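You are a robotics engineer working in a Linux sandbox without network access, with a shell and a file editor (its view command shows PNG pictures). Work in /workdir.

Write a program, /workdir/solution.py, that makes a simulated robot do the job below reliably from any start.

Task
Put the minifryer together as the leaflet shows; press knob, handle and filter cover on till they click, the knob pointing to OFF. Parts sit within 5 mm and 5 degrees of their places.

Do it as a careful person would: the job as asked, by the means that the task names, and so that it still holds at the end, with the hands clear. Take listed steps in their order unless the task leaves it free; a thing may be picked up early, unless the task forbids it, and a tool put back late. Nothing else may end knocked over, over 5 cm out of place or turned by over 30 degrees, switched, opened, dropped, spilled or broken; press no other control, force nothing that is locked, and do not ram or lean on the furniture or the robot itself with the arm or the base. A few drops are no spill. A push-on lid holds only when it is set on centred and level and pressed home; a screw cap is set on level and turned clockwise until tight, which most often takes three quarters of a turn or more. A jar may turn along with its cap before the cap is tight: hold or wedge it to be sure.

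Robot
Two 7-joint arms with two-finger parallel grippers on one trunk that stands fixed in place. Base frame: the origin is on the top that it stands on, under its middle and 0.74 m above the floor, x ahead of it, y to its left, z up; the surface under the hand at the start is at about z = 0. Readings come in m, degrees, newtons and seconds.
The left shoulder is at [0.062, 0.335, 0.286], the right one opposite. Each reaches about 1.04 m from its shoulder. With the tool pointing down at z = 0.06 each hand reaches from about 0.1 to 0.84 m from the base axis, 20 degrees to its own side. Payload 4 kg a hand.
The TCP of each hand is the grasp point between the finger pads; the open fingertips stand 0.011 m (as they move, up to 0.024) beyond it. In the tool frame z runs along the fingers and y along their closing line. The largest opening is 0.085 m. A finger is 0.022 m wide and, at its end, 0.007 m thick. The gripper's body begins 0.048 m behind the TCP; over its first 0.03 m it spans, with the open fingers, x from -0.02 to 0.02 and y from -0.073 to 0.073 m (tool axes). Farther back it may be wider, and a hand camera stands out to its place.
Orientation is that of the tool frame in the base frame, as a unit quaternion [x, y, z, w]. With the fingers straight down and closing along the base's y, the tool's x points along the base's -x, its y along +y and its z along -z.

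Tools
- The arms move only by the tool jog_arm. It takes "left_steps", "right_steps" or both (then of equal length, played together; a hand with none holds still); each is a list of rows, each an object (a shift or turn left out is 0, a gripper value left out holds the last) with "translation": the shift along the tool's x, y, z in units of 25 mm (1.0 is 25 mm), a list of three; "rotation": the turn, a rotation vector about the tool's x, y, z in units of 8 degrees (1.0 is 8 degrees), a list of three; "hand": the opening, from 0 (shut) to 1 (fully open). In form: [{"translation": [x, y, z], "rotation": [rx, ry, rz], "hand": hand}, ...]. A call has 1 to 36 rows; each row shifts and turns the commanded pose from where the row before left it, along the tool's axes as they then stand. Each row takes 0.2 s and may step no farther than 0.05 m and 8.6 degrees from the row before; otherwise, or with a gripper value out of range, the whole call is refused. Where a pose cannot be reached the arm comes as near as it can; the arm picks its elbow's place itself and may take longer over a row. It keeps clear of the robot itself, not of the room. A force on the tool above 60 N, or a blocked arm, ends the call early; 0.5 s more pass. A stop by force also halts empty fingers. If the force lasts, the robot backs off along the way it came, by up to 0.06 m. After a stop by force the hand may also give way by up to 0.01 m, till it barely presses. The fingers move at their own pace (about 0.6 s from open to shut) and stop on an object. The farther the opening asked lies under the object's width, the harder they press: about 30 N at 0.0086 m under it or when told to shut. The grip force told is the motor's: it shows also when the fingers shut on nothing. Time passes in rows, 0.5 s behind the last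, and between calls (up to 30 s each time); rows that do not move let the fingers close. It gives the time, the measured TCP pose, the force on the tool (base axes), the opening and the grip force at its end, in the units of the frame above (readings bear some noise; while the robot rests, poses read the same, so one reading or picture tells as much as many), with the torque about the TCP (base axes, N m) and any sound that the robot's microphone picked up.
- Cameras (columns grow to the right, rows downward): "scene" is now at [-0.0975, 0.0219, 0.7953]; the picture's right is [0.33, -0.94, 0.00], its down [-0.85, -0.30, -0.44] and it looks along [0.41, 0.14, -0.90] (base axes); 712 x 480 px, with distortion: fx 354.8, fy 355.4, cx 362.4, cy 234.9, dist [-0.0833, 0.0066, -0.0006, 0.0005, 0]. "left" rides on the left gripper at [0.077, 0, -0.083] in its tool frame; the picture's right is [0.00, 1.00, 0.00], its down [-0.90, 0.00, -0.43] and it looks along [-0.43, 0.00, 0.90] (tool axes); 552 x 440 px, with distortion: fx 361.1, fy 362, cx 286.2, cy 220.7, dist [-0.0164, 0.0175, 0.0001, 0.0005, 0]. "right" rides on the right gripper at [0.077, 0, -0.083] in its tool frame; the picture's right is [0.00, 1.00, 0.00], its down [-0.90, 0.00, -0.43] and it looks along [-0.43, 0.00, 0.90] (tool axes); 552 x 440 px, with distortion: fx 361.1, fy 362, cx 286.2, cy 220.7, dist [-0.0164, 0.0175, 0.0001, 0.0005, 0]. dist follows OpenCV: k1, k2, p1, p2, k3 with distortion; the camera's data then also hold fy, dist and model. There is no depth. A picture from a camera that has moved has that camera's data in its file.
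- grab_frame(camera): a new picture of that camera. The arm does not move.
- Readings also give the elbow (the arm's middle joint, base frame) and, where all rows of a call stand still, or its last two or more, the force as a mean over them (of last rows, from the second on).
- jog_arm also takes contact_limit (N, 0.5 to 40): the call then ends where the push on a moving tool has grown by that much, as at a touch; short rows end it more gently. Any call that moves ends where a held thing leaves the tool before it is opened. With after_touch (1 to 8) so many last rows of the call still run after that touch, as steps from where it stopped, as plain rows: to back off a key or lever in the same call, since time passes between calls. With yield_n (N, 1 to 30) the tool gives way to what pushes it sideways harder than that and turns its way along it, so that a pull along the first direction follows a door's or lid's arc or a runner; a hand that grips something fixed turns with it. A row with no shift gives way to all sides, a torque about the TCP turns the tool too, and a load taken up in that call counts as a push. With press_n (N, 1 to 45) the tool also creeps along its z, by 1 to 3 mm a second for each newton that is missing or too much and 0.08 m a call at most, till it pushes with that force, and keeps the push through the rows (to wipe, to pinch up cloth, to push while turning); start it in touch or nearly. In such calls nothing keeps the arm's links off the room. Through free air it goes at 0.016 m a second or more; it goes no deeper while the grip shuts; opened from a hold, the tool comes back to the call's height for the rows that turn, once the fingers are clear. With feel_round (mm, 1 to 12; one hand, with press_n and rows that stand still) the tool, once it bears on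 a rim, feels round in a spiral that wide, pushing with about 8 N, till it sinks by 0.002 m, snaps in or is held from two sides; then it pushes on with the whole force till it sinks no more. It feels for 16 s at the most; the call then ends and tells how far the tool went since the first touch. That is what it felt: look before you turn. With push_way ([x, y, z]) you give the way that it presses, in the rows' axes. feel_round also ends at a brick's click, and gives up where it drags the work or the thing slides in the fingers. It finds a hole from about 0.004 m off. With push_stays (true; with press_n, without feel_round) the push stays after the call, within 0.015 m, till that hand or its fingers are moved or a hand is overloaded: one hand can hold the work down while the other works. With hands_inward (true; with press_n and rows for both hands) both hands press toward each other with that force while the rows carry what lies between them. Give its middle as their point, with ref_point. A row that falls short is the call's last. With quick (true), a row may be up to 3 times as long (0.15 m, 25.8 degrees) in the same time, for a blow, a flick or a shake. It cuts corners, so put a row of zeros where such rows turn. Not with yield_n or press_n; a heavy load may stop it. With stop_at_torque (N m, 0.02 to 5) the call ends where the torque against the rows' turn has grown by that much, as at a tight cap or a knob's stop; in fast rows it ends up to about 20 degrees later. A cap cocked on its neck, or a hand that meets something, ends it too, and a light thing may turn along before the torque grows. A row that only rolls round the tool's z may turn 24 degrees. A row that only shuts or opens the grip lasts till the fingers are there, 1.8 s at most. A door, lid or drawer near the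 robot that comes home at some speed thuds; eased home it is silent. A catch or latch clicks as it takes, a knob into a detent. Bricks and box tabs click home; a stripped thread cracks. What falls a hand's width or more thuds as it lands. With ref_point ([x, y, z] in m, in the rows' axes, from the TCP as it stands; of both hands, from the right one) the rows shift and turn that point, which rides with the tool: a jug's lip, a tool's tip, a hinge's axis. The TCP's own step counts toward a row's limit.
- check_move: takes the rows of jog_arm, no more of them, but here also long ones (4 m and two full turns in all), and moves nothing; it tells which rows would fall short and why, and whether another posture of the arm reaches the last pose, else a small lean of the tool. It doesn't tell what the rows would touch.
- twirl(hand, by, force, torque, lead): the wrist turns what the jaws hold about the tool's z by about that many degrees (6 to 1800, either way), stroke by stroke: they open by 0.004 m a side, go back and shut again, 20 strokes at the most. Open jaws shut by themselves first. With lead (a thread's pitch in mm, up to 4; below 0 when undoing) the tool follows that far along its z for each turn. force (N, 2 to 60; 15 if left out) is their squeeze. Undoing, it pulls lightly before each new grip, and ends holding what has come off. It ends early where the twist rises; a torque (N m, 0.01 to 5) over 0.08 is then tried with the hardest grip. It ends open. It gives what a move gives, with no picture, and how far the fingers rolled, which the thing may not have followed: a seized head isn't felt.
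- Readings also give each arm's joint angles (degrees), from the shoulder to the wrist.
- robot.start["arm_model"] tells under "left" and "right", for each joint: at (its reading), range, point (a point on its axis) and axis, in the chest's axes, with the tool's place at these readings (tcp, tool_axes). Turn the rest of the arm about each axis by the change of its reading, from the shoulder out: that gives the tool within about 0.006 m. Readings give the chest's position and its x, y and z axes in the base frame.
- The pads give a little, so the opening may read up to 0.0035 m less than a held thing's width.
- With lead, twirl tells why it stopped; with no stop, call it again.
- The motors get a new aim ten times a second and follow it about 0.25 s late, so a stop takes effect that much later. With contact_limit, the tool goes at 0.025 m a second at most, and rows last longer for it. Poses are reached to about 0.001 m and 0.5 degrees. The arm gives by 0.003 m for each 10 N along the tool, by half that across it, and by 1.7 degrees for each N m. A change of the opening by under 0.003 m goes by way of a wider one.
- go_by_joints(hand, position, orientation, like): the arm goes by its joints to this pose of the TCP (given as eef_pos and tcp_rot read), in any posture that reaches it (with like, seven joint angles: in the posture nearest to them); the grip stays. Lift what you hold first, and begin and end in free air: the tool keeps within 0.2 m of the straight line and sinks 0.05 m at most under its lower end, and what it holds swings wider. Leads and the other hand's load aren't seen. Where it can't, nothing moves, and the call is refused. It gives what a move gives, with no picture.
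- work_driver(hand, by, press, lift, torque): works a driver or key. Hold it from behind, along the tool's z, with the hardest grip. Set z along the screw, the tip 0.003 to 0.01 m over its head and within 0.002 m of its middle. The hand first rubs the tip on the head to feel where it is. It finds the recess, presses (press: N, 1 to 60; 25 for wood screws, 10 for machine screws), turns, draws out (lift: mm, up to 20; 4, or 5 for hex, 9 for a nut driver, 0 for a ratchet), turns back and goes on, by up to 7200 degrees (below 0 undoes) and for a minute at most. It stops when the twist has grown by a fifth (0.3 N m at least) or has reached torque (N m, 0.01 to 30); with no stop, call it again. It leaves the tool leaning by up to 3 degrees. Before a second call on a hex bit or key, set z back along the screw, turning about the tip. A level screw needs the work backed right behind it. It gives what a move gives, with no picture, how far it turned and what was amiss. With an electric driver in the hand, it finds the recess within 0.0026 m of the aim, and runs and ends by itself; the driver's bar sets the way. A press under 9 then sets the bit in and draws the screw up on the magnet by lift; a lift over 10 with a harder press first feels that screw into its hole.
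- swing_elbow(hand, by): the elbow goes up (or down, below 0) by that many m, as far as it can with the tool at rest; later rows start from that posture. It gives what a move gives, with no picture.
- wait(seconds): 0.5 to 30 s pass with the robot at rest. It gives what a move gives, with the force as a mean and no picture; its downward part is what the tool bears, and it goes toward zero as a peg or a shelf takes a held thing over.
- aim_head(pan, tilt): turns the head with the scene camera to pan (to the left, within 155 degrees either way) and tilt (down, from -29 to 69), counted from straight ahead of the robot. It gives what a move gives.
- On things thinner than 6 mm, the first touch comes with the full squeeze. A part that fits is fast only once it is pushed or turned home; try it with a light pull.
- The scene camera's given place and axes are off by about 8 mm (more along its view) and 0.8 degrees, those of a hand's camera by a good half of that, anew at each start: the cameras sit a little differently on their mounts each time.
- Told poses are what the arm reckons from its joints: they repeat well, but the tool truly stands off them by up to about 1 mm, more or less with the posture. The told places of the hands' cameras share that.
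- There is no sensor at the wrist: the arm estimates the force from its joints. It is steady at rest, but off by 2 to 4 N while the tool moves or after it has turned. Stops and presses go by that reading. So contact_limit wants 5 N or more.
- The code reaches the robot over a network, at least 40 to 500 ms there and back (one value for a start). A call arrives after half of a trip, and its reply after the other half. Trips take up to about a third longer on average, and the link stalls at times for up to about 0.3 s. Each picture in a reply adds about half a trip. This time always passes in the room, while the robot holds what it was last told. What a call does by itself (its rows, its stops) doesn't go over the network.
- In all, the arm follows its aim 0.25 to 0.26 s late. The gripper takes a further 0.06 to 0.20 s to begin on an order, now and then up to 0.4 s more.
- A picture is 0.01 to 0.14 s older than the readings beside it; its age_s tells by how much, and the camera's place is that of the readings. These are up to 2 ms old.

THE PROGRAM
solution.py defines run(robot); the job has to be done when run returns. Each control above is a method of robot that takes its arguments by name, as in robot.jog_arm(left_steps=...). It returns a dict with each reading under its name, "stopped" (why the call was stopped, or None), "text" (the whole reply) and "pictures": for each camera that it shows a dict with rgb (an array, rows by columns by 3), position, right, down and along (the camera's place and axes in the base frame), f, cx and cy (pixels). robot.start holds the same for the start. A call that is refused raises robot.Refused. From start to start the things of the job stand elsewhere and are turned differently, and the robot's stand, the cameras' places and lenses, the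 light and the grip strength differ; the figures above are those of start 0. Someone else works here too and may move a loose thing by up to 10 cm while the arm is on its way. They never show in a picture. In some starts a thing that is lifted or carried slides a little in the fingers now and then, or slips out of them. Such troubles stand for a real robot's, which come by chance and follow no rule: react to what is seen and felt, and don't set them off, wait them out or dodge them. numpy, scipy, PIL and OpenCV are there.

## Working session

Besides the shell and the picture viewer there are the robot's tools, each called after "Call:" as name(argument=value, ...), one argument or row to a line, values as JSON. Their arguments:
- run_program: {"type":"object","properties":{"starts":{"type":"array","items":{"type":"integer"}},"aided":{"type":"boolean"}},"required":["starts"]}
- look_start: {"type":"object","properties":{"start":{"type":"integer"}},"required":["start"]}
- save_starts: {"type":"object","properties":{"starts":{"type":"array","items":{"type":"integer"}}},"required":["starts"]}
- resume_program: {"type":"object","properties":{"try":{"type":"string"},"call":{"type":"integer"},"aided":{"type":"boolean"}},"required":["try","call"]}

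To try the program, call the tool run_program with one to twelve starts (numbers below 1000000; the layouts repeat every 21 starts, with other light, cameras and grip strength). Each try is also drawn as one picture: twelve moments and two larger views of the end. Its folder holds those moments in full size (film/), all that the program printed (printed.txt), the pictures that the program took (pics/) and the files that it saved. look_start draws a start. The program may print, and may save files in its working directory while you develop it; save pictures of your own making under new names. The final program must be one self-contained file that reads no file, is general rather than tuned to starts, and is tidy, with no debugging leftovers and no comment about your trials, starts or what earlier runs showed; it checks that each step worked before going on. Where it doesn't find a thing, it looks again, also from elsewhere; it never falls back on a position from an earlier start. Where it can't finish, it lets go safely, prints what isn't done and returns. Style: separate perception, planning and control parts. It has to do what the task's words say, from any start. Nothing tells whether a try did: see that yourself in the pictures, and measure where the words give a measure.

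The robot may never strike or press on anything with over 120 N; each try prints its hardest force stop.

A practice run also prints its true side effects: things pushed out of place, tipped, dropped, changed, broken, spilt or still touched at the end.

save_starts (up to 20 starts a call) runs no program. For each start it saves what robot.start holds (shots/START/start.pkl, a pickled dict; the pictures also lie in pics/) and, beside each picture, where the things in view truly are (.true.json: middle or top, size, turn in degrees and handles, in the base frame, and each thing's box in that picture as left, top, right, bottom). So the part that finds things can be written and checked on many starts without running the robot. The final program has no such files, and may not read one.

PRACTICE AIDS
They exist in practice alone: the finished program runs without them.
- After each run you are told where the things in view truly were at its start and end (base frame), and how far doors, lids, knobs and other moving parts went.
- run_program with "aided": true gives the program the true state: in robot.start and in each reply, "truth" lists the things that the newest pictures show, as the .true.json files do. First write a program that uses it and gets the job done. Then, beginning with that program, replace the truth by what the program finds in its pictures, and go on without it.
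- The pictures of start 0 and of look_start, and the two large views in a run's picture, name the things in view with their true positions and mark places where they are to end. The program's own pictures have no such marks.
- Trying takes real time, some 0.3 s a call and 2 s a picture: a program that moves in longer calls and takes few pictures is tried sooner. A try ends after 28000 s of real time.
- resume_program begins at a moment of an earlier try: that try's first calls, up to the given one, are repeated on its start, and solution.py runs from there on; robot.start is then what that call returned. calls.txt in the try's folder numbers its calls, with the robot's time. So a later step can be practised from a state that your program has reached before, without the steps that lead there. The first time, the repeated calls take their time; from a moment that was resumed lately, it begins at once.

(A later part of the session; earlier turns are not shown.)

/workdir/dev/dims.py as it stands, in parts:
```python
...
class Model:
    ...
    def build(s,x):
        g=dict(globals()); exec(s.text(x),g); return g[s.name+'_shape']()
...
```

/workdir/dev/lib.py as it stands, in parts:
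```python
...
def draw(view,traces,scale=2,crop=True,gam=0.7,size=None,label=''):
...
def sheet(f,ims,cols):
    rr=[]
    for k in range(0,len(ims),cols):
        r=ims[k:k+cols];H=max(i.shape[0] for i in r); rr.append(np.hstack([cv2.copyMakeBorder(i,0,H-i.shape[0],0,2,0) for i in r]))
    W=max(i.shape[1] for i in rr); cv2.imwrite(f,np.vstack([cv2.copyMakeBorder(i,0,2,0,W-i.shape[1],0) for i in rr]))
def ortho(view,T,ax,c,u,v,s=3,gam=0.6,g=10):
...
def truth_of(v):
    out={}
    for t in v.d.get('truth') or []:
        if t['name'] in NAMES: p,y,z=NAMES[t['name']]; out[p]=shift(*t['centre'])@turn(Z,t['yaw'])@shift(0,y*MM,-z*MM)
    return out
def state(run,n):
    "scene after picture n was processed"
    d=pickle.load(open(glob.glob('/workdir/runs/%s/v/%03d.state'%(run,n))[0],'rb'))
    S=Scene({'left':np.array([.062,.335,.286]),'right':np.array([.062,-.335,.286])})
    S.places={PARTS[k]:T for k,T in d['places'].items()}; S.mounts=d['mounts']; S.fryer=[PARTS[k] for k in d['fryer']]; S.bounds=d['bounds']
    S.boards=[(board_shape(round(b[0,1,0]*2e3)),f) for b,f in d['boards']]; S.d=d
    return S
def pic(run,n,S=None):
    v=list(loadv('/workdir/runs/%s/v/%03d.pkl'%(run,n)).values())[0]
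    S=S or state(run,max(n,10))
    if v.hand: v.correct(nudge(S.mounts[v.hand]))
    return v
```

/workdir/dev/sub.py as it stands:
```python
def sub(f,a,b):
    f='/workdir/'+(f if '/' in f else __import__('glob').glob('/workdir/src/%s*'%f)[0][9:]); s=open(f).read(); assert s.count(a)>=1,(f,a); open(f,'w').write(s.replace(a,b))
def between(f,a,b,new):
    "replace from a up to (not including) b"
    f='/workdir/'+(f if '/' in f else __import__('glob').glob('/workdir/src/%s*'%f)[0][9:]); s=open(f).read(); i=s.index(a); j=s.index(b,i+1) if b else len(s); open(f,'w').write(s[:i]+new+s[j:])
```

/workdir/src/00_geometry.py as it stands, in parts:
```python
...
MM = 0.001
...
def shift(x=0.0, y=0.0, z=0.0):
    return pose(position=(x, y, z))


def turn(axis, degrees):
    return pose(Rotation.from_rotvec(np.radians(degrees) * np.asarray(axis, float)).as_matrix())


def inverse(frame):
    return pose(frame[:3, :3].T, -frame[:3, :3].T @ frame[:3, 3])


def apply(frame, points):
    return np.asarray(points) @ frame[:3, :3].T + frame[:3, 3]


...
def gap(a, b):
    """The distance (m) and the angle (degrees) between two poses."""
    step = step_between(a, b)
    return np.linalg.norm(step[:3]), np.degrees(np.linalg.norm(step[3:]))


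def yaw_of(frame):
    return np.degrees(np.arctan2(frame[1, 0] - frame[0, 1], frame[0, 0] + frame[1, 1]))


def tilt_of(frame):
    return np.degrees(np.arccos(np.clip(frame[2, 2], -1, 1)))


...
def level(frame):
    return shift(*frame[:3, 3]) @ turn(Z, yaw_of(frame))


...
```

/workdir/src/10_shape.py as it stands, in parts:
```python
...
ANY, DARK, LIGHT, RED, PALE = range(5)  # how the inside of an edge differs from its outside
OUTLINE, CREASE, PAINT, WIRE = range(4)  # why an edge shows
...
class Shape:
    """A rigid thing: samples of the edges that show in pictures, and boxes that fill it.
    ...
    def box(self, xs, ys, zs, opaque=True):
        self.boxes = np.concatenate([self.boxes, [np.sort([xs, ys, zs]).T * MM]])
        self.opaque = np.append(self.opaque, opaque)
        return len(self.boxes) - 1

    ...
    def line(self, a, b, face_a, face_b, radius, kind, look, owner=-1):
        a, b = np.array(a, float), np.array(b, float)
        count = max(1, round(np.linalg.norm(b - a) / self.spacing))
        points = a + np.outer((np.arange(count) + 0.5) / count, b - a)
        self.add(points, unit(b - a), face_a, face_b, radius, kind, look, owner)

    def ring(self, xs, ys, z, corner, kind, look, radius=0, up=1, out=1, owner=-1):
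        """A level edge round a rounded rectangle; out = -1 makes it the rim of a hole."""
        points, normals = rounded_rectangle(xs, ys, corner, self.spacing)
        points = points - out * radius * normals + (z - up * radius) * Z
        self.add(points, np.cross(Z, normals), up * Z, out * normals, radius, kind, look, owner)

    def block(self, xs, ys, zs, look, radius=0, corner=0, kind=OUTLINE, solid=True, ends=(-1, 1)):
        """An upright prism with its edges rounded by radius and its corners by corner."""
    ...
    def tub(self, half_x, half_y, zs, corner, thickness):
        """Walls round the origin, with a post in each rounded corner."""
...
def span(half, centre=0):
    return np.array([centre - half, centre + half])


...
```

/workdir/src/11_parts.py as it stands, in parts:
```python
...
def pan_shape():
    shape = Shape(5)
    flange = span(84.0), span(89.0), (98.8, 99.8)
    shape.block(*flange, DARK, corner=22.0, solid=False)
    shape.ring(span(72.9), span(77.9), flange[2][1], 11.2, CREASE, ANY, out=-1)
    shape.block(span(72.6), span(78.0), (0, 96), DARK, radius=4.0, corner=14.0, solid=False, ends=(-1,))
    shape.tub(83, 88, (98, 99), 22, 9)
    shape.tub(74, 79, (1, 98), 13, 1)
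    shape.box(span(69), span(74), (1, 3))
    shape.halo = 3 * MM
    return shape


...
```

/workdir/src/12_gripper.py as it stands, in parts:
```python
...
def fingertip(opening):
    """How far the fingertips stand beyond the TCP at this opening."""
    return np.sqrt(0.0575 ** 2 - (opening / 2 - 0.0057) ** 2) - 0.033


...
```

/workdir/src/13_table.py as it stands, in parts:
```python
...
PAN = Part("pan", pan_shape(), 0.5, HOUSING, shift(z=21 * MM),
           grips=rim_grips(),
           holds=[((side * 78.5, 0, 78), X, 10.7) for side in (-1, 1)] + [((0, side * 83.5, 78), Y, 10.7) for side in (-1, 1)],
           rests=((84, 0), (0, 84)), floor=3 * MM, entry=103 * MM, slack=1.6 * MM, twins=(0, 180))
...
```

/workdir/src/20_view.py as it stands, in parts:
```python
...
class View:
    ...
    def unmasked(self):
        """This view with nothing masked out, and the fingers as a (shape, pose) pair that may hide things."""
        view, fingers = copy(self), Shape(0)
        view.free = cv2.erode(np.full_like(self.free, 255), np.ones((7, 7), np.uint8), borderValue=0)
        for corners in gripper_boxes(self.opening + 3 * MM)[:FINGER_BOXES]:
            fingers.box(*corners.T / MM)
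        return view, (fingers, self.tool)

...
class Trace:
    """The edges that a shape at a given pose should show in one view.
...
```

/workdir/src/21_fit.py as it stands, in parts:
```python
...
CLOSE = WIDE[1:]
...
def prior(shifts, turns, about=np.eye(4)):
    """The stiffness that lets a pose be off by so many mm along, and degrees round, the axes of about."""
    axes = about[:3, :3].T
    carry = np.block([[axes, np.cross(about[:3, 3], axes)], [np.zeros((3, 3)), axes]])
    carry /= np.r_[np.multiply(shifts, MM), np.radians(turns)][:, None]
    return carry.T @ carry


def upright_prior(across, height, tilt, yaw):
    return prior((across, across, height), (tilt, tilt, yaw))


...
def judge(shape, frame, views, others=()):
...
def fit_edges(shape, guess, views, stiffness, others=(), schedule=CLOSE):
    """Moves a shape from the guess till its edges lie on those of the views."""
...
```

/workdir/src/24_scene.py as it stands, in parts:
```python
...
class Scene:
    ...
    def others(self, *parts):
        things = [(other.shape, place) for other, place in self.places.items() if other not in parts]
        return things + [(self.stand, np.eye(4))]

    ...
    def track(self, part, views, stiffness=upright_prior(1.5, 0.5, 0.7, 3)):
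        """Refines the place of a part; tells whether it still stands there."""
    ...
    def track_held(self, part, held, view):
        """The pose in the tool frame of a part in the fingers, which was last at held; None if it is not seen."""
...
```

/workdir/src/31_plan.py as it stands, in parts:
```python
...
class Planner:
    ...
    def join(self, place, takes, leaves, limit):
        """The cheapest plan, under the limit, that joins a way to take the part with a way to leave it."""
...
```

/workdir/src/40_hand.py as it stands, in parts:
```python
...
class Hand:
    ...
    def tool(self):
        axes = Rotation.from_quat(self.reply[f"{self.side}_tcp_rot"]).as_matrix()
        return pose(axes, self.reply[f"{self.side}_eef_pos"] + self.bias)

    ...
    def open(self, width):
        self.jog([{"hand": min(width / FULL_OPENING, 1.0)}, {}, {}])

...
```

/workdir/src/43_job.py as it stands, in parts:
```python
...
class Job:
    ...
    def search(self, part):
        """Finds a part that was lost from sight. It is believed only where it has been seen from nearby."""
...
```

```bash
cd /workdir/dev; python ev.py '027_*' 2>&1 | cut -c1-900; cd ..; grep -vE "accept|track_fryer" runs/027_start94/log.txt | grep -vE "hand': (85|[1-9][0-9])" | awk '/v13 track/,/PLAN control/' | grep -E "held|STOP|PLAN|hand': 0|track pan" | sed -E 's/STOP stopped in //; s/\(left hand.*//; s/jog_arm//' | cut -c8-140 | head -48
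```

```text
94 | pan L6/17 c1.4 v14 slid 4/2 v15 slid 4/2 v18 slid 3/2 213.4 !the pan would not go home! | pan L0/17 c1.4 349.5 !the pan would not go home! | pan L3/17 c1.4 v44 slid 4/2 488.5 !the pan would not go home! | pan R3/17 c1.5 v59 slid 4/2 ctr | head R5/0 c0.2 659.5 !the control head is not in the fingers! | head R16/0 c0.2 708.1 !SLIP! | head R4/10 c0.5 | knob R4/10 c0.6 v98 slid 7/2 | basket L16/0 c0.1 | handle L5/0 c0.2 feel+ | lid R5/0 c0.1 | filter L17/10 c0.5 | cover R13/30 c3.7 => worst 3.3 mm 1 deg
95 | pan R9/17 c0.2 | head R16/0 c0.1 | knob L5/0 c0.8 | basket L16/0 c0.1 | handle L5/0 c0.1 feel feel feel 524.9 !the handle would not go home! | handle L16/0 c0.1 | lid R5/0 c0.1 | lid L16/0 c0.0 | filter R14/20 c1.9 | cover R12/40 c10.4 RELAY | cover R5/0 c0.1 feel+ => worst 4.5 mm 1 deg
  v13 track pan True 0.74/0.3 (2.6 4.4 -0.8 | 1.4 -0.9 0.3) err(-4.6 1.9 0.6 yaw 0.8 tilt 2.7/0)
    #45 l  {'hand': 0} z 103.1 w 10.8 F [-0.9, -1.4, -0.5] G 42.8  
  v14 held pan 0.59/0.3 0.64/0.4 (-0.1 3.2 -4.2 | 1.9 1.4 0.6) w 10.8 err(-4.0 0.8 -5.1 yaw 1.1 tilt 4.4/2)
  v15 held pan 0.56/0.4 0.61/0.3 (4.4 0.3 1.8 | 0.3 -2.5 -0.3) w 10.8 err(3.4 -3.6 -3.9 yaw 0.7 tilt 1.9/3)
  v16 held pan 0.59/0.3 0.60/0.3 (1.9 -0.3 1.4 | -0.4 -0.9 0.4) w 10.8 err(3.6 -4.9 -2.3 yaw 1.0 tilt 1.2/3)
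  v17 held pan 0.60/0.3 0.62/0.3 (-0.5 0.4 -0.3 | 0.3 0.1 -0.5) w 10.8 err(2.8 -4.6 -3.0 yaw 0.0 tilt 0.0/4)
    #61 l  {'contact_limit': 12} z 140.3 w 10.3 F [-0.1, -1.1, -1.8] G 42.9  row 9 
  v18 held pan 0.57/0.3 0.62/0.3 (3.2 -0.2 1.5 | -0.2 -1.7 0.1) w 10.8 err(3.5 -5.8 -0.2 yaw 0.5 tilt 1.4/4)
  v19 held pan 0.61/0.3 0.62/0.3 (0.1 -0.1 -0.0 | -0.0 0.0 0.1) w 10.8 err(2.6 -6.3 -0.9 yaw 0.7 tilt 0.0/5)
  v20 held pan 0.62/0.3 0.62/0.3 (-0.0 0.2 0.1 | 0.1 -0.1 -0.2) w 10.8 err(2.7 -6.2 -1.1 yaw 0.4 tilt 0.0/5)
    #73 l  {'contact_limit': 8} z 215.8 w 10.8 F [0.1, 0.8, -1.1] G 42.3  row 6 
  v21 held pan 0.64/0.3 0.62/0.3 (0.2 0.1 0.1 | 0.1 -0.0 0.1) w 10.8 err(2.8 -6.5 -0.7 yaw 0.6 tilt 0.0/5)
  v22 held pan 0.63/0.3 0.63/0.3 (0.0 0.0 0.0 | 0.0 -0.0 -0.0) w 10.8 err(2.9 -5.8 -0.7 yaw 0.6 tilt 0.0/5)
  v23 held pan 0.63/0.3 0.64/0.3 (0.0 0.1 0.0 | 0.1 -0.0 -0.1) w 10.8 err(2.3 -6.5 -0.7 yaw 0.5 tilt 0.0/5)
    #84 l  {'contact_limit': 8} z 203.5 w 10.8 F [0.0, -0.1, -1.5] G 42.3  row 9 
    #89 l  {'contact_limit': 8} z 107.1 w 10.8 F [-0.8, 0.4, -1.7] G 43.0  row 13 
PLAN pan left grip 0 lean 17 cost 1.4 seat
  v26 track pan True 0.90/1.0 (0.3 -0.2 0.3 | -0.4 -0.1 0.1) err(-0.2 0.0 0.4 yaw 0.0 tilt 0.4/0)
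  v27 track pan True 0.84/0.7 (-0.0 -1.1 0.5 | -0.6 -0.1 0.2) err(-0.7 0.1 0.9 yaw 0.2 tilt 1.0/0)
  v28 track pan True 0.79/0.3 (-2.6 -3.2 -0.8 | -0.9 0.9 0.2) err(-3.1 1.9 0.1 yaw 0.4 tilt 2.0/0)
    #111 l  {'hand': 0} z 103.1 w 10.8 F [0.0, -0.1, 0.2] G 42.3  
  v29 held pan 0.72/0.3 0.68/0.3 (-2.2 -2.1 0.7 | -1.0 0.4 0.4) w 10.8 err(-3.0 2.7 -0.2 yaw 0.3 tilt 2.5/3)
  v30 held pan 0.62/0.3 0.63/0.3 (0.0 -0.2 -0.1 | -0.3 -0.0 -0.3) w 10.8 err(2.9 -2.5 0.1 yaw 0.0 tilt 0.0/2)
  v31 held pan 0.64/0.3 0.61/0.3 (-0.0 -0.1 0.1 | -0.1 0.1 -0.1) w 10.8 err(3.0 -2.5 -0.1 yaw 0.4 tilt 0.1/2)
  v32 held pan 0.64/0.3 0.65/0.3 (-0.1 0.0 0.0 | 0.2 0.0 0.1) w 10.8 err(2.9 -2.7 0.1 yaw 0.5 tilt 0.0/2)
    #127 l  {'contact_limit': 12} z 140.6 w 10.3 F [0.4, -2.0, -1.4] G 43.1  row 7 
  v33 held pan 0.63/0.3 0.64/0.3 (-0.1 0.1 0.1 | -0.1 0.1 -0.0) w 10.8 err(2.3 -3.0 0.4 yaw 0.4 tilt 0.0/3)
  v34 held pan 0.63/0.3 0.63/0.3 (-0.2 0.0 0.1 | 0.0 0.1 0.0) w 10.8 err(2.9 -3.0 0.8 yaw 0.4 tilt 0.0/3)
  v35 held pan 0.63/0.3 0.64/0.3 (-0.1 0.0 0.1 | 0.1 0.1 -0.0) w 10.8 err(3.1 -3.1 0.7 yaw -0.1 tilt 0.0/3)
    #141 l  {'contact_limit': 12} z 140.8 w 10.8 F [0.0, -0.5, -1.9] G 42.7  row 7 
  v36 held pan 0.62/0.3 0.62/0.3 (-0.2 0.2 0.2 | -0.1 0.1 -0.1) w 10.8 err(2.9 -2.9 0.7 yaw 0.5 tilt 0.0/3)
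  v37 held pan 0.62/0.3 0.59/0.3 (-0.1 -0.0 0.1 | 0.1 0.1 -0.1) w 10.8 err(2.7 -3.0 1.0 yaw 0.5 tilt 0.0/3)
  v38 held pan 0.62/0.3 0.62/0.3 (-0.1 -0.0 0.1 | 0.2 0.1 -0.0) w 10.8 err(2.5 -3.1 0.7 yaw 0.4 tilt 0.0/3)
    #155 l  {'contact_limit': 12} z 140.9 w 10.3 F [0.3, -1.4, -0.9] G 42.7  row 7 
    #161 l  {'contact_limit': 8} z 106.2 w 10.8 F [1.2, -0.4, -0.3] G 42.5  row 12 
PLAN pan left grip 3 lean 17 cost 1.4 seat
  v41 track pan True 0.91/1.0 (0.6 0.9 0.1 | 0.3 0.1 -0.1) err(0.2 -0.4 0.3 yaw -0.2 tilt 0.4/0)
  v42 track pan True 0.83/0.8 (1.0 0.4 0.4 | 0.5 -0.1 -0.1) err(0.2 -1.3 0.7 yaw -0.3 tilt 0.9/0)
  v43 track pan True 0.72/0.3 (-0.9 3.8 -0.4 | 1.6 0.4 -0.3) err(2.6 -0.7 0.3 yaw -0.6 tilt 2.5/0)
    #183 l  {'hand': 0} z 102.3 w 10.8 F [-0.9, 0.8, 0.9] G 42.6  
  v44 held pan 0.63/0.3 0.71/0.3 (-4.4 2.1 -1.9 | 1.2 2.2 -0.2) w 10.8 err(3.3 1.8 -2.2 yaw -0.9 tilt 2.4/2)
  v45 held pan 0.58/0.3 0.58/0.3 (0.0 0.0 -0.1 | 0.0 -0.0 -0.0) w 10.8 err(-3.9 -1.4 -1.4 yaw -0.7 tilt 0.0/3)
  v46 held pan 0.57/0.3 0.57/0.3 (-0.2 -0.1 0.1 | -0.1 0.1 -0.1) w 10.8 err(-3.5 -2.3 -2.1 yaw -0.8 tilt 0.0/3)
  v47 held pan 0.59/0.3 0.60/0.3 (-1.0 0.0 0.8 | -0.0 0.6 0.0) w 10.8 err(-4.0 -3.2 -0.7 yaw -1.2 tilt 0.0/4)
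    #199 l  {'contact_limit': 12} z 140.5 w 10.3 F [0.2, -0.3, -2.9] G 42.8  row 8 
  v48 held pan 0.59/0.3 0.61/0.3 (-0.2 0.2 0.1 | 0.1 0.1 -0.0) w 10.8 err(-3.3 -2.8 -0.3 yaw -0.5 tilt 0.0/4)
  v49 held pan 0.60/0.3 0.61/0.3 (-0.1 0.0 0.1 | 0.0 0.1 0.0) w 10.8 err(-3.1 -3.3 -0.4 yaw -0.5 tilt 0.0/4)
  v50 held pan 0.60/0.3 0.63/0.3 (-0.2 0.0 0.1 | 0.0 0.1 0.0) w 10.8 err(-3.0 -3.2 -0.5 yaw -0.5 tilt 0.0/4)
```

```bash
cd /workdir/dev && cat held.py t_held.py; cat > tmp.py <<'E'
from lib import *
ims=[]
for R,n in (('027_start94',28),('027_start94',31),('027_start94',46),('026_start92',16)):
    S=state(R,n); v=pic(R,n,S); u,f=v.unmasked()
    ims.append(draw(u,[Trace(u,PAN.shape,S.places[PAN],S.others(PAN)+[f])],scale=1.15,crop=False,gam=.55))
sheet('/tmp/s.png',ims,2)
E
python tmp.py
```

```text
# held.py run part size n... : crops round a part, raw and with its edges
from lib import *
run,p,size=sys.argv[1],PARTS[sys.argv[2]],int(sys.argv[3]); a=[];b=[]
for n in map(int,sys.argv[4:]):
    S=state(run,max(n,10)); v=pic(run,n,S); t=Trace(v,p.shape,S.places[p],S.others(p))
    b.append(draw(v,[t],size=size)); t.index=t.index[:0]; a.append(draw(v,[t],size=size))
sheet('/tmp/s.png',a+b,len(a))
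# replays in-hand tracking of runs; prints worst errors per sequence
from lib import *
def cerr(p,T,v):
    for t in v.d['truth']:
        if t['name'] in NAMES and NAMES[t['name']][0] is p:
            _,y,z=NAMES[t['name']]; per=360/len(p.twins)
            return np.r_[v.tool[:3,:3].T@(apply(T,np.array([0,-y,z])*MM)-t['centre'])*1e3,(yaw_of(T)-t['yaw']+per/2)%per-per/2,tilt_of(T)-t['tilt']]
res={}
for d in sorted(sum((glob.glob('/workdir/runs/'+a) for a in sys.argv[1].split(',')),[])):
    run=d.split('/')[-1]; last=None
    for m in re.finditer(r'v(\d+) held ([a-z ]+) \d',open(d+'/log.txt').read()):
        n,p=int(m[1]),PARTS[m[2]]
        if len(sys.argv)>2 and p.name not in sys.argv[2:]: continue
        S=state(run,n); v=pic(run,n,S)
        if p not in S.places: continue
        if last!=(n-1,p) or p is PAN and k==0: k=k+1 if last==(n-1,p) else 0; held=nudge(step_between(v.tool,S.places[p]))
        last=(n,p); h=S.track_held(p,held,v)
        if h is None: print('LOST',run,n,p.name); continue
        held=h; e=cerr(p,v.tool@h,v)
        if e is not None:
            res.setdefault(p.name,[]).append(e)
            if abs(e).max()>3 or len(sys.argv)>2: print(run,n,p.name,e.round(1))
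for k,e in res.items(): e=np.array(e); print('%-13s'%k,len(e),'mean',e.mean(0).round(1),'rms',np.sqrt((e**2).mean(0)).round(1))
```

View /tmp/s.png

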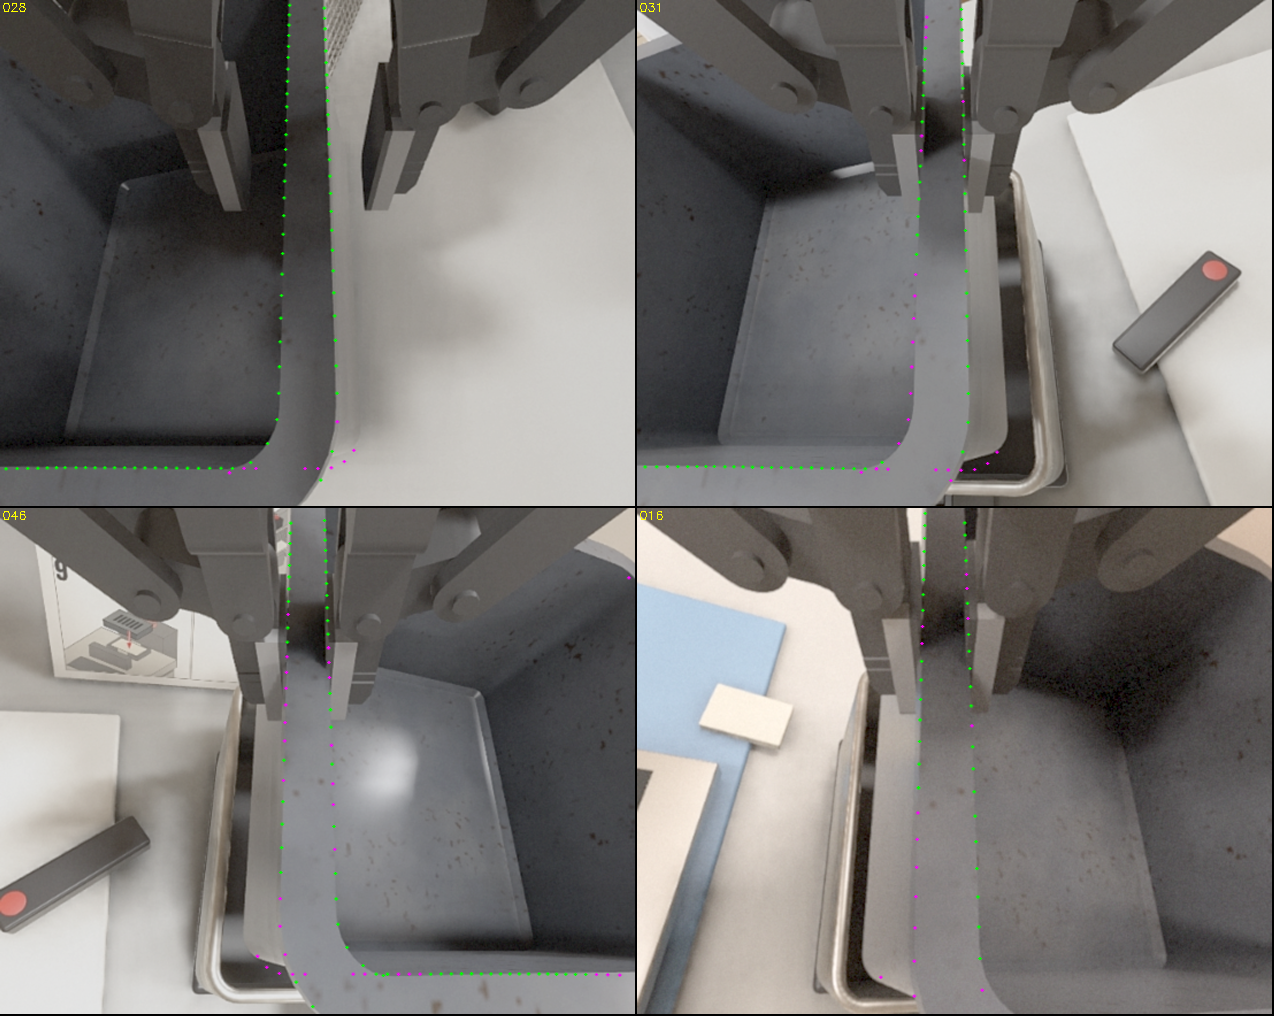

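```bash
cd /workdir/dev && sed -n 60,181p ../src/10_shape.py | grep -vE '^\s*$' | awk '/def wire/{p=1} /def walls|def tub|def contours/{p=0} /def spot|def loop|def post|def top_view|def merge|def hoop/{p=1} !p'; cat > tmp.py <<'E'
from lib import *
ims=[]
for R,n in (('027_start94',27),('027_start94',28),('026_start92',12),('026_start85',13)):
    S=state(R,n); v=pic(R,n,S); T=level(state(R,26 if n>20 else 11).places[PAN]); print((T[:3,3]-truth_of(v)[PAN][:3,3]).round(4))
    ims.append(ortho(v,T,2,2,(-80,80),(-85,85),s=2,gam=.5,g=20))
sheet('/tmp/s.png',ims,4)
E
python tmp.py
```

```text
        """A level edge round a rounded rectangle; out = -1 makes it the rim of a hole."""
        points, normals = rounded_rectangle(xs, ys, corner, self.spacing)
        points = points - out * radius * normals + (z - up * radius) * Z
        self.add(points, np.cross(Z, normals), up * Z, out * normals, radius, kind, look, owner)
    def block(self, xs, ys, zs, look, radius=0, corner=0, kind=OUTLINE, solid=True, ends=(-1, 1)):
        """An upright prism with its edges rounded by radius and its corners by corner."""
        corner = max(corner, radius)
        inset = 0.3 * corner * np.array([1, -1])
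        owner = self.box(xs + inset, ys + inset, zs) if solid else -1
        for up in ends:
            self.ring(xs, ys, zs[max(up, 0)], corner, kind, look, radius, up, owner=owner)
        for sx, sy in itertools.product((-1, 1), repeat=2):
            x, y = xs[max(sx, 0)] - sx * corner, ys[max(sy, 0)] - sy * corner
            self.line((x, y, zs[0] + radius), (x, y, zs[1] - radius), sx * X, sy * Y, corner, OUTLINE, look, owner)
    def walls(self, xs, ys, zs, thickness, opaque=True):
        for end, inward in ((0, thickness), (1, -thickness)):
            self.box((xs[end], xs[end] + inward), ys, zs, opaque)
            self.box(xs, (ys[end], ys[end] + inward), zs, opaque)
    def tub(self, half_x, half_y, zs, corner, thickness):
        """Walls round the origin, with a post in each rounded corner."""
        for side in (-1, 1):
            self.box((side * half_x, side * (half_x - thickness)), span(half_y - 0.75 * corner), zs)
            self.box(span(half_x - 0.75 * corner), (side * half_y, side * (half_y - thickness)), zs)
            for end in (-1, 1):
                post = 0.3 * corner + np.array([0, 0.7 * thickness])
                self.box(side * (half_x - post), end * (half_y - post), zs)
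    def contours(self, eye):
        """Each edge sample as seen from eye: its point, outward direction, look and whether it shows."""
        edges = self.edges
        kind, face_a, face_b = edges["kind"], edges["face_a"], edges["face_b"]
        sight = unit(eye - edges["point"])
        facing_a, facing_b = dot(face_a, sight), dot(face_b, sight)
        outward = unit(np.cross(edges["tangent"], sight))
        away = np.where((kind == PAINT)[:, None], face_b, face_a + face_b)
        outward[(kind != WIRE) & (dot(outward, away) < 0)] *= -1
        outline = (kind <= CREASE) & (facing_a * facing_b < 0)
        crease = (kind == CREASE) & (np.minimum(facing_a, facing_b) > 0.2)
        shows = outline | crease | (kind == WIRE) | ((kind == PAINT) & (facing_a > 0.2))
        shows &= np.abs(dot(edges["tangent"], sight)) < 0.95
        bulge = np.where(crease[:, None], unit(away), outward)
        points = edges["point"] + edges["radius"][:, None] * bulge
        return points, outward, np.where(crease, ANY, edges["look"]), shows
def span(half, centre=0):
    return np.array([centre - half, centre + half])
[-0.0005 -0.0001  0.0004]
[-0.0005 -0.0001  0.0004]
[ 0.0005 -0.0005  0.    ]
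[ 0.0006 -0.0004  0.0005]
```

View /tmp/s.png

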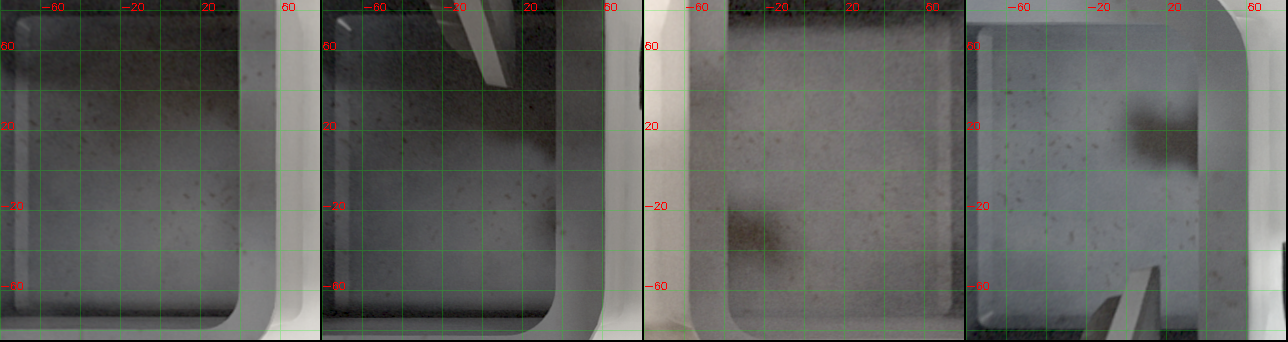

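```bash
cd /workdir/dev && cat > tmp.py <<'E'
from lib import *
data=[]
for d in sorted(glob.glob('/workdir/runs/02[367]_*')+glob.glob('/workdir/runs/019_*')):
    R=d.split('/')[-1]; ns=[int(m[1]) for m in re.finditer(r'v(\d+) track pan True',open(d+'/log.txt').read())]
    for n in ns:
        if n+1 in ns and n+2 in ns:
            S=state(R,n); T=S.places[PAN]
            if tilt_of(T)>1.2: continue
            v=pic(R,n+2,S); t=truth_of(v).get(PAN)
            if t is None or gap(t,T)[0]>.003: continue
            T=level(T); T[:3,3]=(T[:3,3]+t[:3,3])/2; T[2,3]=t[2,3]
            data+=[(v,T),(pic(R,n+1,S),T)]
print(len(data))
def score(build):
    s=Shape(3); build(s); s.tub(83,88,(98,99),22,9); tot=0;cnt=0
    for v,T in data:
        t=Trace(v,s,T)
        if len(t.index):
            p,q=t.search(3); tot+=(q*np.exp(-.5*(p/.9)**2)).max(1).sum(); cnt+=len(p)
    return tot/max(cnt,1),cnt
def lines(ax,h,z,kind,r=0):
    def b(s):
        for sg in (-1,1):
            a=np.array([0,0,z+r],float); a[ax]=sg*(h-r); e=np.eye(3)[1-ax]*55
            s.line(a-e,a+e,Z if kind==PAINT else -Z,sg*np.eye(3)[ax],r,kind,ANY)
    return b
for name,z,kind,r,hs in (('floor',2,PAINT,0,np.arange(64,69,.7)),('upper',6,PAINT,0,np.arange(68,73,.7)),('outer',5,OUTLINE,0,np.arange(69.5,75,.7))):
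    for ax in (0,1): print(name,ax,' '.join('%.1f:%.2f'%(h+5*ax,score(lines(ax,h+5*ax,z,kind,r))[0]) for h in hs),score(lines(ax,hs[3]+5*ax,z,kind,r))[1])
E
python tmp.py 2>&1 | tail
```

```text
52
floor 0 64.0:0.07 64.7:0.09 65.4:0.14 66.1:0.23 66.8:0.31 67.5:0.28 68.2:0.17 68.9:0.09 3456
floor 1 69.0:0.16 69.7:0.21 70.4:0.16 71.1:0.12 71.8:0.10 72.5:0.11 73.2:0.17 73.9:0.25 3127
upper 0 68.0:0.11 68.7:0.24 69.4:0.41 70.1:0.44 70.8:0.29 71.5:0.19 72.2:0.21 72.9:0.16 3278
upper 1 73.0:0.17 73.7:0.35 74.4:0.42 75.1:0.31 75.8:0.23 76.5:0.17 77.2:0.10 77.9:0.06 2904
outer 0 69.5:0.10 70.2:0.06 70.9:0.13 71.6:0.34 72.3:0.41 73.0:0.25 73.7:0.17 74.4:0.16 1509
outer 1 74.5:0.36 75.2:0.24 75.9:0.27 76.6:0.29 77.3:0.20 78.0:0.07 78.7:0.14 79.4:0.22 741
```

```bash
cd /workdir/dev && cat > t_pan.py <<'E'
# in-hand tracking of the pan, replayed from the nominal hold; errors of its middle in its own frame
from lib import *
seqs=[]
for d in sorted(glob.glob('/workdir/runs/02[3679]_*')+glob.glob('/workdir/runs/03*_*')):
    R=d.split('/')[-1]; cur=None
    if not os.path.exists(d+'/log.txt'): continue
    for l in open(d+'/log.txt'):
        m=re.search(r'PLAN pan \w+ grip (\d+)',l)
        if m: cur=[R,PAN.grips[int(m[1])],[]]; seqs.append(cur)
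        m=re.search(r'v(\d+) held pan',l)
        if m and len(cur[2])<4:
            S=state(R,int(m[1])); cur[2].append((S,pic(R,int(m[1]),S)))
seqs=[s for s in seqs if len(s[2])>1 and s[1].seats and s[2][0][1].d['truth']]
def err(T,v,g):
    t=[t for t in v.d['truth'] if t['name']=='oil pan'][0]; e=T[:3,:3].T@(apply(T,50*MM*Z)-t['centre'])*1e3
    return np.r_[e*(np.sign(g.hold[0,3]),np.sign(g.hold[1,0]),1),(yaw_of(T)-t['yaw']+90)%180-90]
def evaluate(track,show=False):
    E=[]
    for R,g,vs in seqs:
        held=inverse(g.hold)
        for S,v in vs: h=track(S,held,v); held=held if h is None else h
        E.append(err(v.tool@held,v,g)); u,f=v.unmasked()
        if show: print('%s/%s %s %.2f'%(R[-2:],v.name,' '.join('%.0f'%x for x in E[-1]),judge(PAN.shape,v.tool@held,[u],S.others(PAN)+[f]).score),end=' | ')
    E=np.array(E); print('\nmedian',np.median(E,0).round(1),'p75',np.percentile(abs(E),75,axis=0).round(1),'bad',(abs(E[:,:3]).max(1)>3).sum(),'/',len(E))
if __name__=='__main__':
    evaluate(lambda S,h,v:h,True); evaluate(lambda S,h,v:S.track_held(PAN,h,v),True)
E
python t_pan.py 2>&1 | tail
```

```text
83/017 1 0 -1 0 0.68 | 84/017 1 1 -1 0 0.30 | 84/032 1 1 -0 0 0.40 | 85/017 1 -1 1 -0 0.66 | 86/015 -23 1 46 -5 0.16 | 86/031 -0 -0 1 -0 0.28 | 87/022 0 -0 2 0 0.33 | 88/017 -0 1 5 0 0.41 | 89/017 0 1 -0 0 0.35 | 90/017 1 -1 -0 0 0.37 | 91/017 0 -1 -0 -0 0.75 | 92/017 -1 -1 9 -0 0.31 | 93/017 -6 1 24 -0 0.28 | 93/032 0 1 -0 -0 0.32 | 94/017 0 0 2 -0 0.18 | 94/017 0 -1 1 -0 0.22 | 94/032 0 1 2 0 0.16 | 94/047 -0 2 1 -1 0.17 | 94/062 1 1 1 -0 0.49 | 95/017 1 -0 0 0 0.38 | 
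median [ 0.3  0.5  0.8 -0.1] p75 [1.3 1.1 2.1 0.4] bad 4 / 20
83/017 1 -1 -1 1 0.77 | 84/017 3 0 5 -0 0.51 | 84/032 3 -2 5 -1 0.54 | 85/017 1 -1 1 -0 0.74 | 86/015 -26 -19 37 -11 0.44 | 86/031 -1 1 2 -0 0.62 | 87/022 -1 1 3 0 0.61 | 88/017 0 -1 -1 0 0.75 | 89/017 -1 2 1 0 0.62 | 90/017 2 -3 -3 1 0.69 | 91/017 0 -0 -0 -0 0.77 | 92/017 -4 -2 10 0 0.58 | 93/017 -16 -0 7 0 0.51 | 93/032 -0 -1 0 -1 0.61 | 94/017 0 -2 -2 -1 0.73 | 94/017 -0 -2 -3 -1 0.72 | 94/032 0 -2 -3 -1 0.72 | 94/047 -3 4 -2 -1 0.58 | 94/062 2 -1 -1 1 0.69 | 95/017 3 -2 -4 1 0.58 | 
median [ 0.  -1.2 -0.2 -0.1] p75 [2.8 2.3 4.3 1. ] bad 8 / 20
```

```bash
cd /workdir/dev && cat > tmp.py <<'E'
from t_pan import *
def shape_of(sp,floor,outer):
    shape = Shape(5)
    flange = span(84.0), span(89.0), (98.8, 99.8)
    shape.block(*flange, DARK, corner=22.0, solid=False)
    shape.ring(span(72.9), span(77.9), flange[2][1], 11.2, CREASE, ANY, out=-1)
    shape.block(span(72.3), span(77.3), (0, 96), outer, radius=4.0, corner=12.0, solid=False, ends=(-1,))
    shape.tub(83, 88, (98, 99), 22, 9)
    shape.tub(74, 79, (40, 98), 13, 1)
    shape.tub(71.5, 76.5, (3, 40), 6, 1)
    shape.box(span(70.5), span(75.5), (1.5, 2))
    shape.spacing=sp
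    if floor>0: shape.ring(span(69.8), span(74.4), 6, 4, PAINT, ANY)
    if floor>1:
        for s in (-1,1): shape.line((s*67,-65,2.1),(s*67,65,2.1),Z,X,0,PAINT,ANY)
    shape.halo = 3 * MM
    return shape
def track(P1,P2,droops,margin):
  def f(S,held,view):
    part=PAN
    pads = shift(z=fingertip(view.opening) - 30 * MM)
    view, fingers = view.unmasked()
    others, about = S.others(part) + [fingers], inverse(held) @ pads
    best = fit_edges(part.shape, view.tool @ held, [view], prior(*P1, about), others, CLOSE)
    return inverse(view.tool) @ best.frame
  return f
for a in ((5,1,ANY),(5,2,ANY),(8,1,ANY),(5,0,ANY)):
    PAN.shape=shape_of(*a); print(a,end=''); evaluate(lambda S,h,v:S.track_held(PAN,h,v),a==(5,2,ANY)); evaluate(track(((1,1,1),(.1,.1,.1)),0,0,0))
E
python tmp.py 2>&1 | grep -v '^$'| tail -20
```

```text
(5, 1, 0)
median [-0.1 -0.1 -0.5 -0.1] p75 [0.9 0.8 0.8 0.5] bad 2 / 20
median [-0.5 -0.3 -0.4 -0.1] p75 [1.1 0.8 1.1 0.5] bad 3 / 20
(5, 2, 0)83/017 0 -0 -1 0 0.76 | 84/017 -0 1 -0 -0 0.63 | 84/032 0 -0 -0 0 0.63 | 85/017 0 -1 1 -0 0.64 | 86/015 -23 1 46 -5 0.10 | 86/031 -1 -1 -1 -1 0.62 | 87/022 -1 -0 -0 0 0.64 | 88/017 0 -0 -1 0 0.74 | 89/017 -0 -0 -0 -0 0.69 | 90/017 1 -1 -1 0 0.59 | 91/017 0 -0 -1 -0 0.66 | 92/017 0 -1 -1 -0 0.50 | 93/017 -6 22 18 -0 0.13 | 93/032 -1 1 -0 -0 0.62 | 94/017 -1 0 -1 -1 0.68 | 94/017 -1 -0 -2 -1 0.73 | 94/032 -1 0 -1 0 0.72 | 94/047 -0 0 -1 -0 0.77 | 94/062 1 0 -0 -0 0.64 | 95/017 0 -0 -1 0 0.69 | 
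median [-0.1 -0.1 -0.5 -0.1] p75 [0.9 0.8 0.9 0.5] bad 2 / 20
median [-0.5 -0.3 -0.5 -0.1] p75 [1.1 0.7 1.2 0.4] bad 3 / 20
(8, 1, 0)
median [-0.3 -0.2 -0.5 -0.1] p75 [0.9 0.8 0.9 0.5] bad 3 / 20
median [-0.5 -0.2 -0.5 -0.1] p75 [1.2 1.2 1.4 0.4] bad 4 / 20
(5, 0, 0)
median [-0.1 -0.4 -0.4 -0. ] p75 [1.2 1.9 2.4 0.8] bad 4 / 20
median [-0.5 -0.4 -0.9 -0.1] p75 [1.2 2.6 3.  0.4] bad 8 / 20
```

```bash
cd /workdir/dev && cat > tmp.py <<'E'
from sub import *
between('11','    shape.block(span(72.6)','    shape.halo = 3','''    shape.block(span(72.3), span(77.3), (0, 96), ANY, radius=4.0, corner=12.0, solid=False, ends=(-1,))
    shape.ring(span(69.8), span(74.4), 6.0, 4, PAINT, ANY)
    for x in span(67.0):
        shape.line((x, -65, 2.1), (x, 65, 2.1), Z, X, 0, PAINT, ANY)
    shape.tub(83, 88, (98, 99), 22, 9)
    shape.tub(74, 79, (40, 98), 13, 1)
    shape.tub(71.5, 76.5, (3, 40), 6, 1)
    shape.box(span(70.5), span(75.5), (1, 2))
''')
from lib import *
for d in sorted(glob.glob('/workdir/runs/02[67]_*')):
    R=d.split('/')[-1]; S=state(R,10); V=[pic(R,k,S) for k in range(1,11)]
    if PAN not in S.places: continue
    f=judge(PAN.shape,S.places[PAN],V,S.others(PAN)); g=fit_edges(PAN.shape,S.places[PAN]@turn(Z,90),V,upright_prior(3,3,5,10),S.others(PAN)); print('%.2f/%.1f (%.2f)'%(f.score,f.cover,g.score),end=' ')
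E
python tmp.py; cd ..; echo; grep -vE "accept" runs/027_start95/log.txt | grep -vE "hand': (85|[1-9][0-9])" | awk '/DONE basket/,/SETBACK/' | grep -v "track_fryer" | sed -E 's/STOP stopped in //; s/\(left hand\): the force.*//; s/jog_arm//' | cut -c8-200 | head -38
```

```text
0.72/3.6 (0.47) 0.78/2.4 (0.49) 0.74/2.5 (0.48) 0.71/2.6 (0.48) 0.75/2.4 (0.45) 0.71/1.9 (0.43) 0.70/2.6 (0.49) 0.69/2.6 (0.40) 0.65/2.2 (0.45) 0.68/4.1 (0.38) 0.67/4.1 (0.43) 0.67/3.3 (0.51) 
DONE basket (2.9 -0.9 0.0 | -0.1 0.0 -0.0) TRUE(-2 -1 -1 yaw 0 tilt 0)
PLAN handle left grip 5 lean 0 cost 0.1 seat
  v52 track handle True 0.79/1.0 (-0.1 -0.5 0.2 | -0.2 -0.0 -0.1) err(0.2 0.3 0.9 yaw 0.0 tilt 0.2/0)
  v53 track handle True 0.90/1.0 (0.1 0.5 0.1 | 0.4 -0.0 0.1) err(0.6 0.2 0.8 yaw 0.2 tilt 0.2/0)
    #204 l  {'contact_limit': 8} z 28.0 w 37.7 F [0.8, 0.8, -0.3] G 0.0  
  v54 track handle True 0.90/1.0 (-0.4 0.2 -0.3 | 0.3 0.2 0.1) err(0.7 0.5 0.3 yaw 0.2 tilt 0.5/0)
    #207 l  {'hand': 0} z 27.4 w 25.8 F [0.9, 0.0, -0.3] G 40.7  
  v55 held handle 0.90/1.0 0.90/1.0 (-0.2 -0.2 0.3 | -0.4 -0.1 0.3) w 25.8 err(0.9 0.6 0.8 yaw 0.4 tilt 0.2/0)
  v56 held handle 0.85/1.0 0.85/1.0 (0.1 -0.1 -0.1 | -0.1 -0.2 -0.0) w 25.8 err(0.7 0.6 0.8 yaw -0.1 tilt 0.4/0)
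  v56 track basket True 0.84/0.2 (0.0 -1.0 -0.1 | 0.0 0.0 -0.1) err(-0.9 0.4 1.7 yaw -0.0 tilt 0.0/0)
  v57 held handle 0.87/1.0 0.87/1.0 (-0.0 -0.0 -0.1 | -0.1 -0.0 -0.0) w 25.8 err(0.4 0.7 0.8 yaw -0.1 tilt 0.0/1)
  v57 track basket True 0.81/0.1 (0.0 0.0 0.0 | 0.0 0.0 0.0) err(-0.9 0.4 1.7 yaw -0.0 tilt 0.0/0)
  v58 held handle 0.86/1.0 0.86/1.0 (-0.1 0.1 0.3 | 0.5 0.2 0.0) w 25.8 err(0.3 0.9 1.2 yaw -0.0 tilt 0.0/1)
  v58 track basket True 0.00/0.0 (0.0 0.0 0.0 | 0.0 0.0 0.0) err(-0.9 0.4 1.7 yaw -0.0 tilt 0.0/0)
    #221 l  {'contact_limit': 8} z 166.0 w 25.8 F [-0.3, -0.2, 0.5] G 40.6  row 5 
    #222 l  {'press_n': 22, 'feel_round': 4} z 165.5 w 25.8 F [0.2, 0.9, 10.1] G 41.2  
  v59 held handle 0.88/1.0 0.88/1.0 (0.0 -0.1 -0.1 | -0.3 -0.1 -0.1) w 25.8 err(-0.1 0.8 1.2 yaw -0.3 tilt 0.0/0)
  v59 track basket True 0.78/0.1 (0.0 0.0 0.0 | 0.0 0.0 0.0) err(-1.9 1.4 1.7 yaw -0.0 tilt 0.0/0)
  v60 held handle 0.83/1.0 0.83/1.0 (0.1 0.0 0.0 | 0.1 -0.2 -0.0) w 25.8 err(0.1 0.5 0.6 yaw 0.2 tilt 0.0/0)
  v60 track basket True 0.80/0.1 (0.0 0.0 0.0 | 0.0 0.0 0.0) err(-1.9 1.4 1.7 yaw -0.0 tilt 0.0/0)
  v61 held handle 0.85/1.0 0.85/1.0 (-0.1 0.0 0.1 | 0.1 0.1 0.0) w 25.8 err(0.6 0.4 1.1 yaw 0.2 tilt 0.0/1)
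  v61 track basket True 0.66/0.0 (0.0 0.0 0.0 | 0.0 0.0 0.0) err(-1.9 1.4 1.7 yaw -0.0 tilt 0.0/0)
    #234 l  {'contact_limit': 8} z 165.8 w 25.8 F [0.9, 0.5, 0.9] G 40.6  row 5 
    #235 l  {'press_n': 22, 'feel_round': 4} z 165.4 w 25.8 F [-0.4, 0.3, 9.2] G 41.2  
  v62 held handle 0.84/1.0 0.84/1.0 (0.0 -0.0 -0.1 | -0.0 -0.0 -0.0) w 25.8 err(0.8 0.2 0.5 yaw 0.1 tilt 0.0/1)
  v62 track basket True 0.41/0.1 (0.0 0.0 0.0 | 0.0 0.0 0.0) err(-5.9 1.4 0.7 yaw -0.0 tilt 0.0/0)
  v63 held handle 0.85/1.0 0.85/1.0 (-0.1 -0.0 -0.0 | -0.2 0.1 0.0) w 25.8 err(1.0 0.6 1.2 yaw -0.1 tilt 0.0/0)
  v63 track basket True 0.40/0.1 (0.0 0.0 0.0 | 0.0 0.0 0.0) err(-5.9 1.4 0.7 yaw -0.0 tilt 0.0/0)
  v64 held handle 0.87/1.0 0.87/1.0 (0.0 0.1 0.0 | 0.2 -0.0 -0.0) w 25.8 err(0.2 1.3 1.1 yaw -0.1 tilt 0.0/1)
  v64 track basket True 0.00/0.0 (0.0 0.0 0.0 | 0.0 0.0 0.0) err(-5.9 1.4 0.7 yaw -0.0 tilt 0.0/0)
    #247 l  {'contact_limit': 8} z 165.7 w 25.8 F [-1.0, 0.3, 1.1] G 41.5  row 5 
    #248 l  {'press_n': 22, 'feel_round': 4} z 165.5 w 25.8 F [-2.5, 2.7, 8.5] G 40.4  
SETBACK the handle would not go home
```

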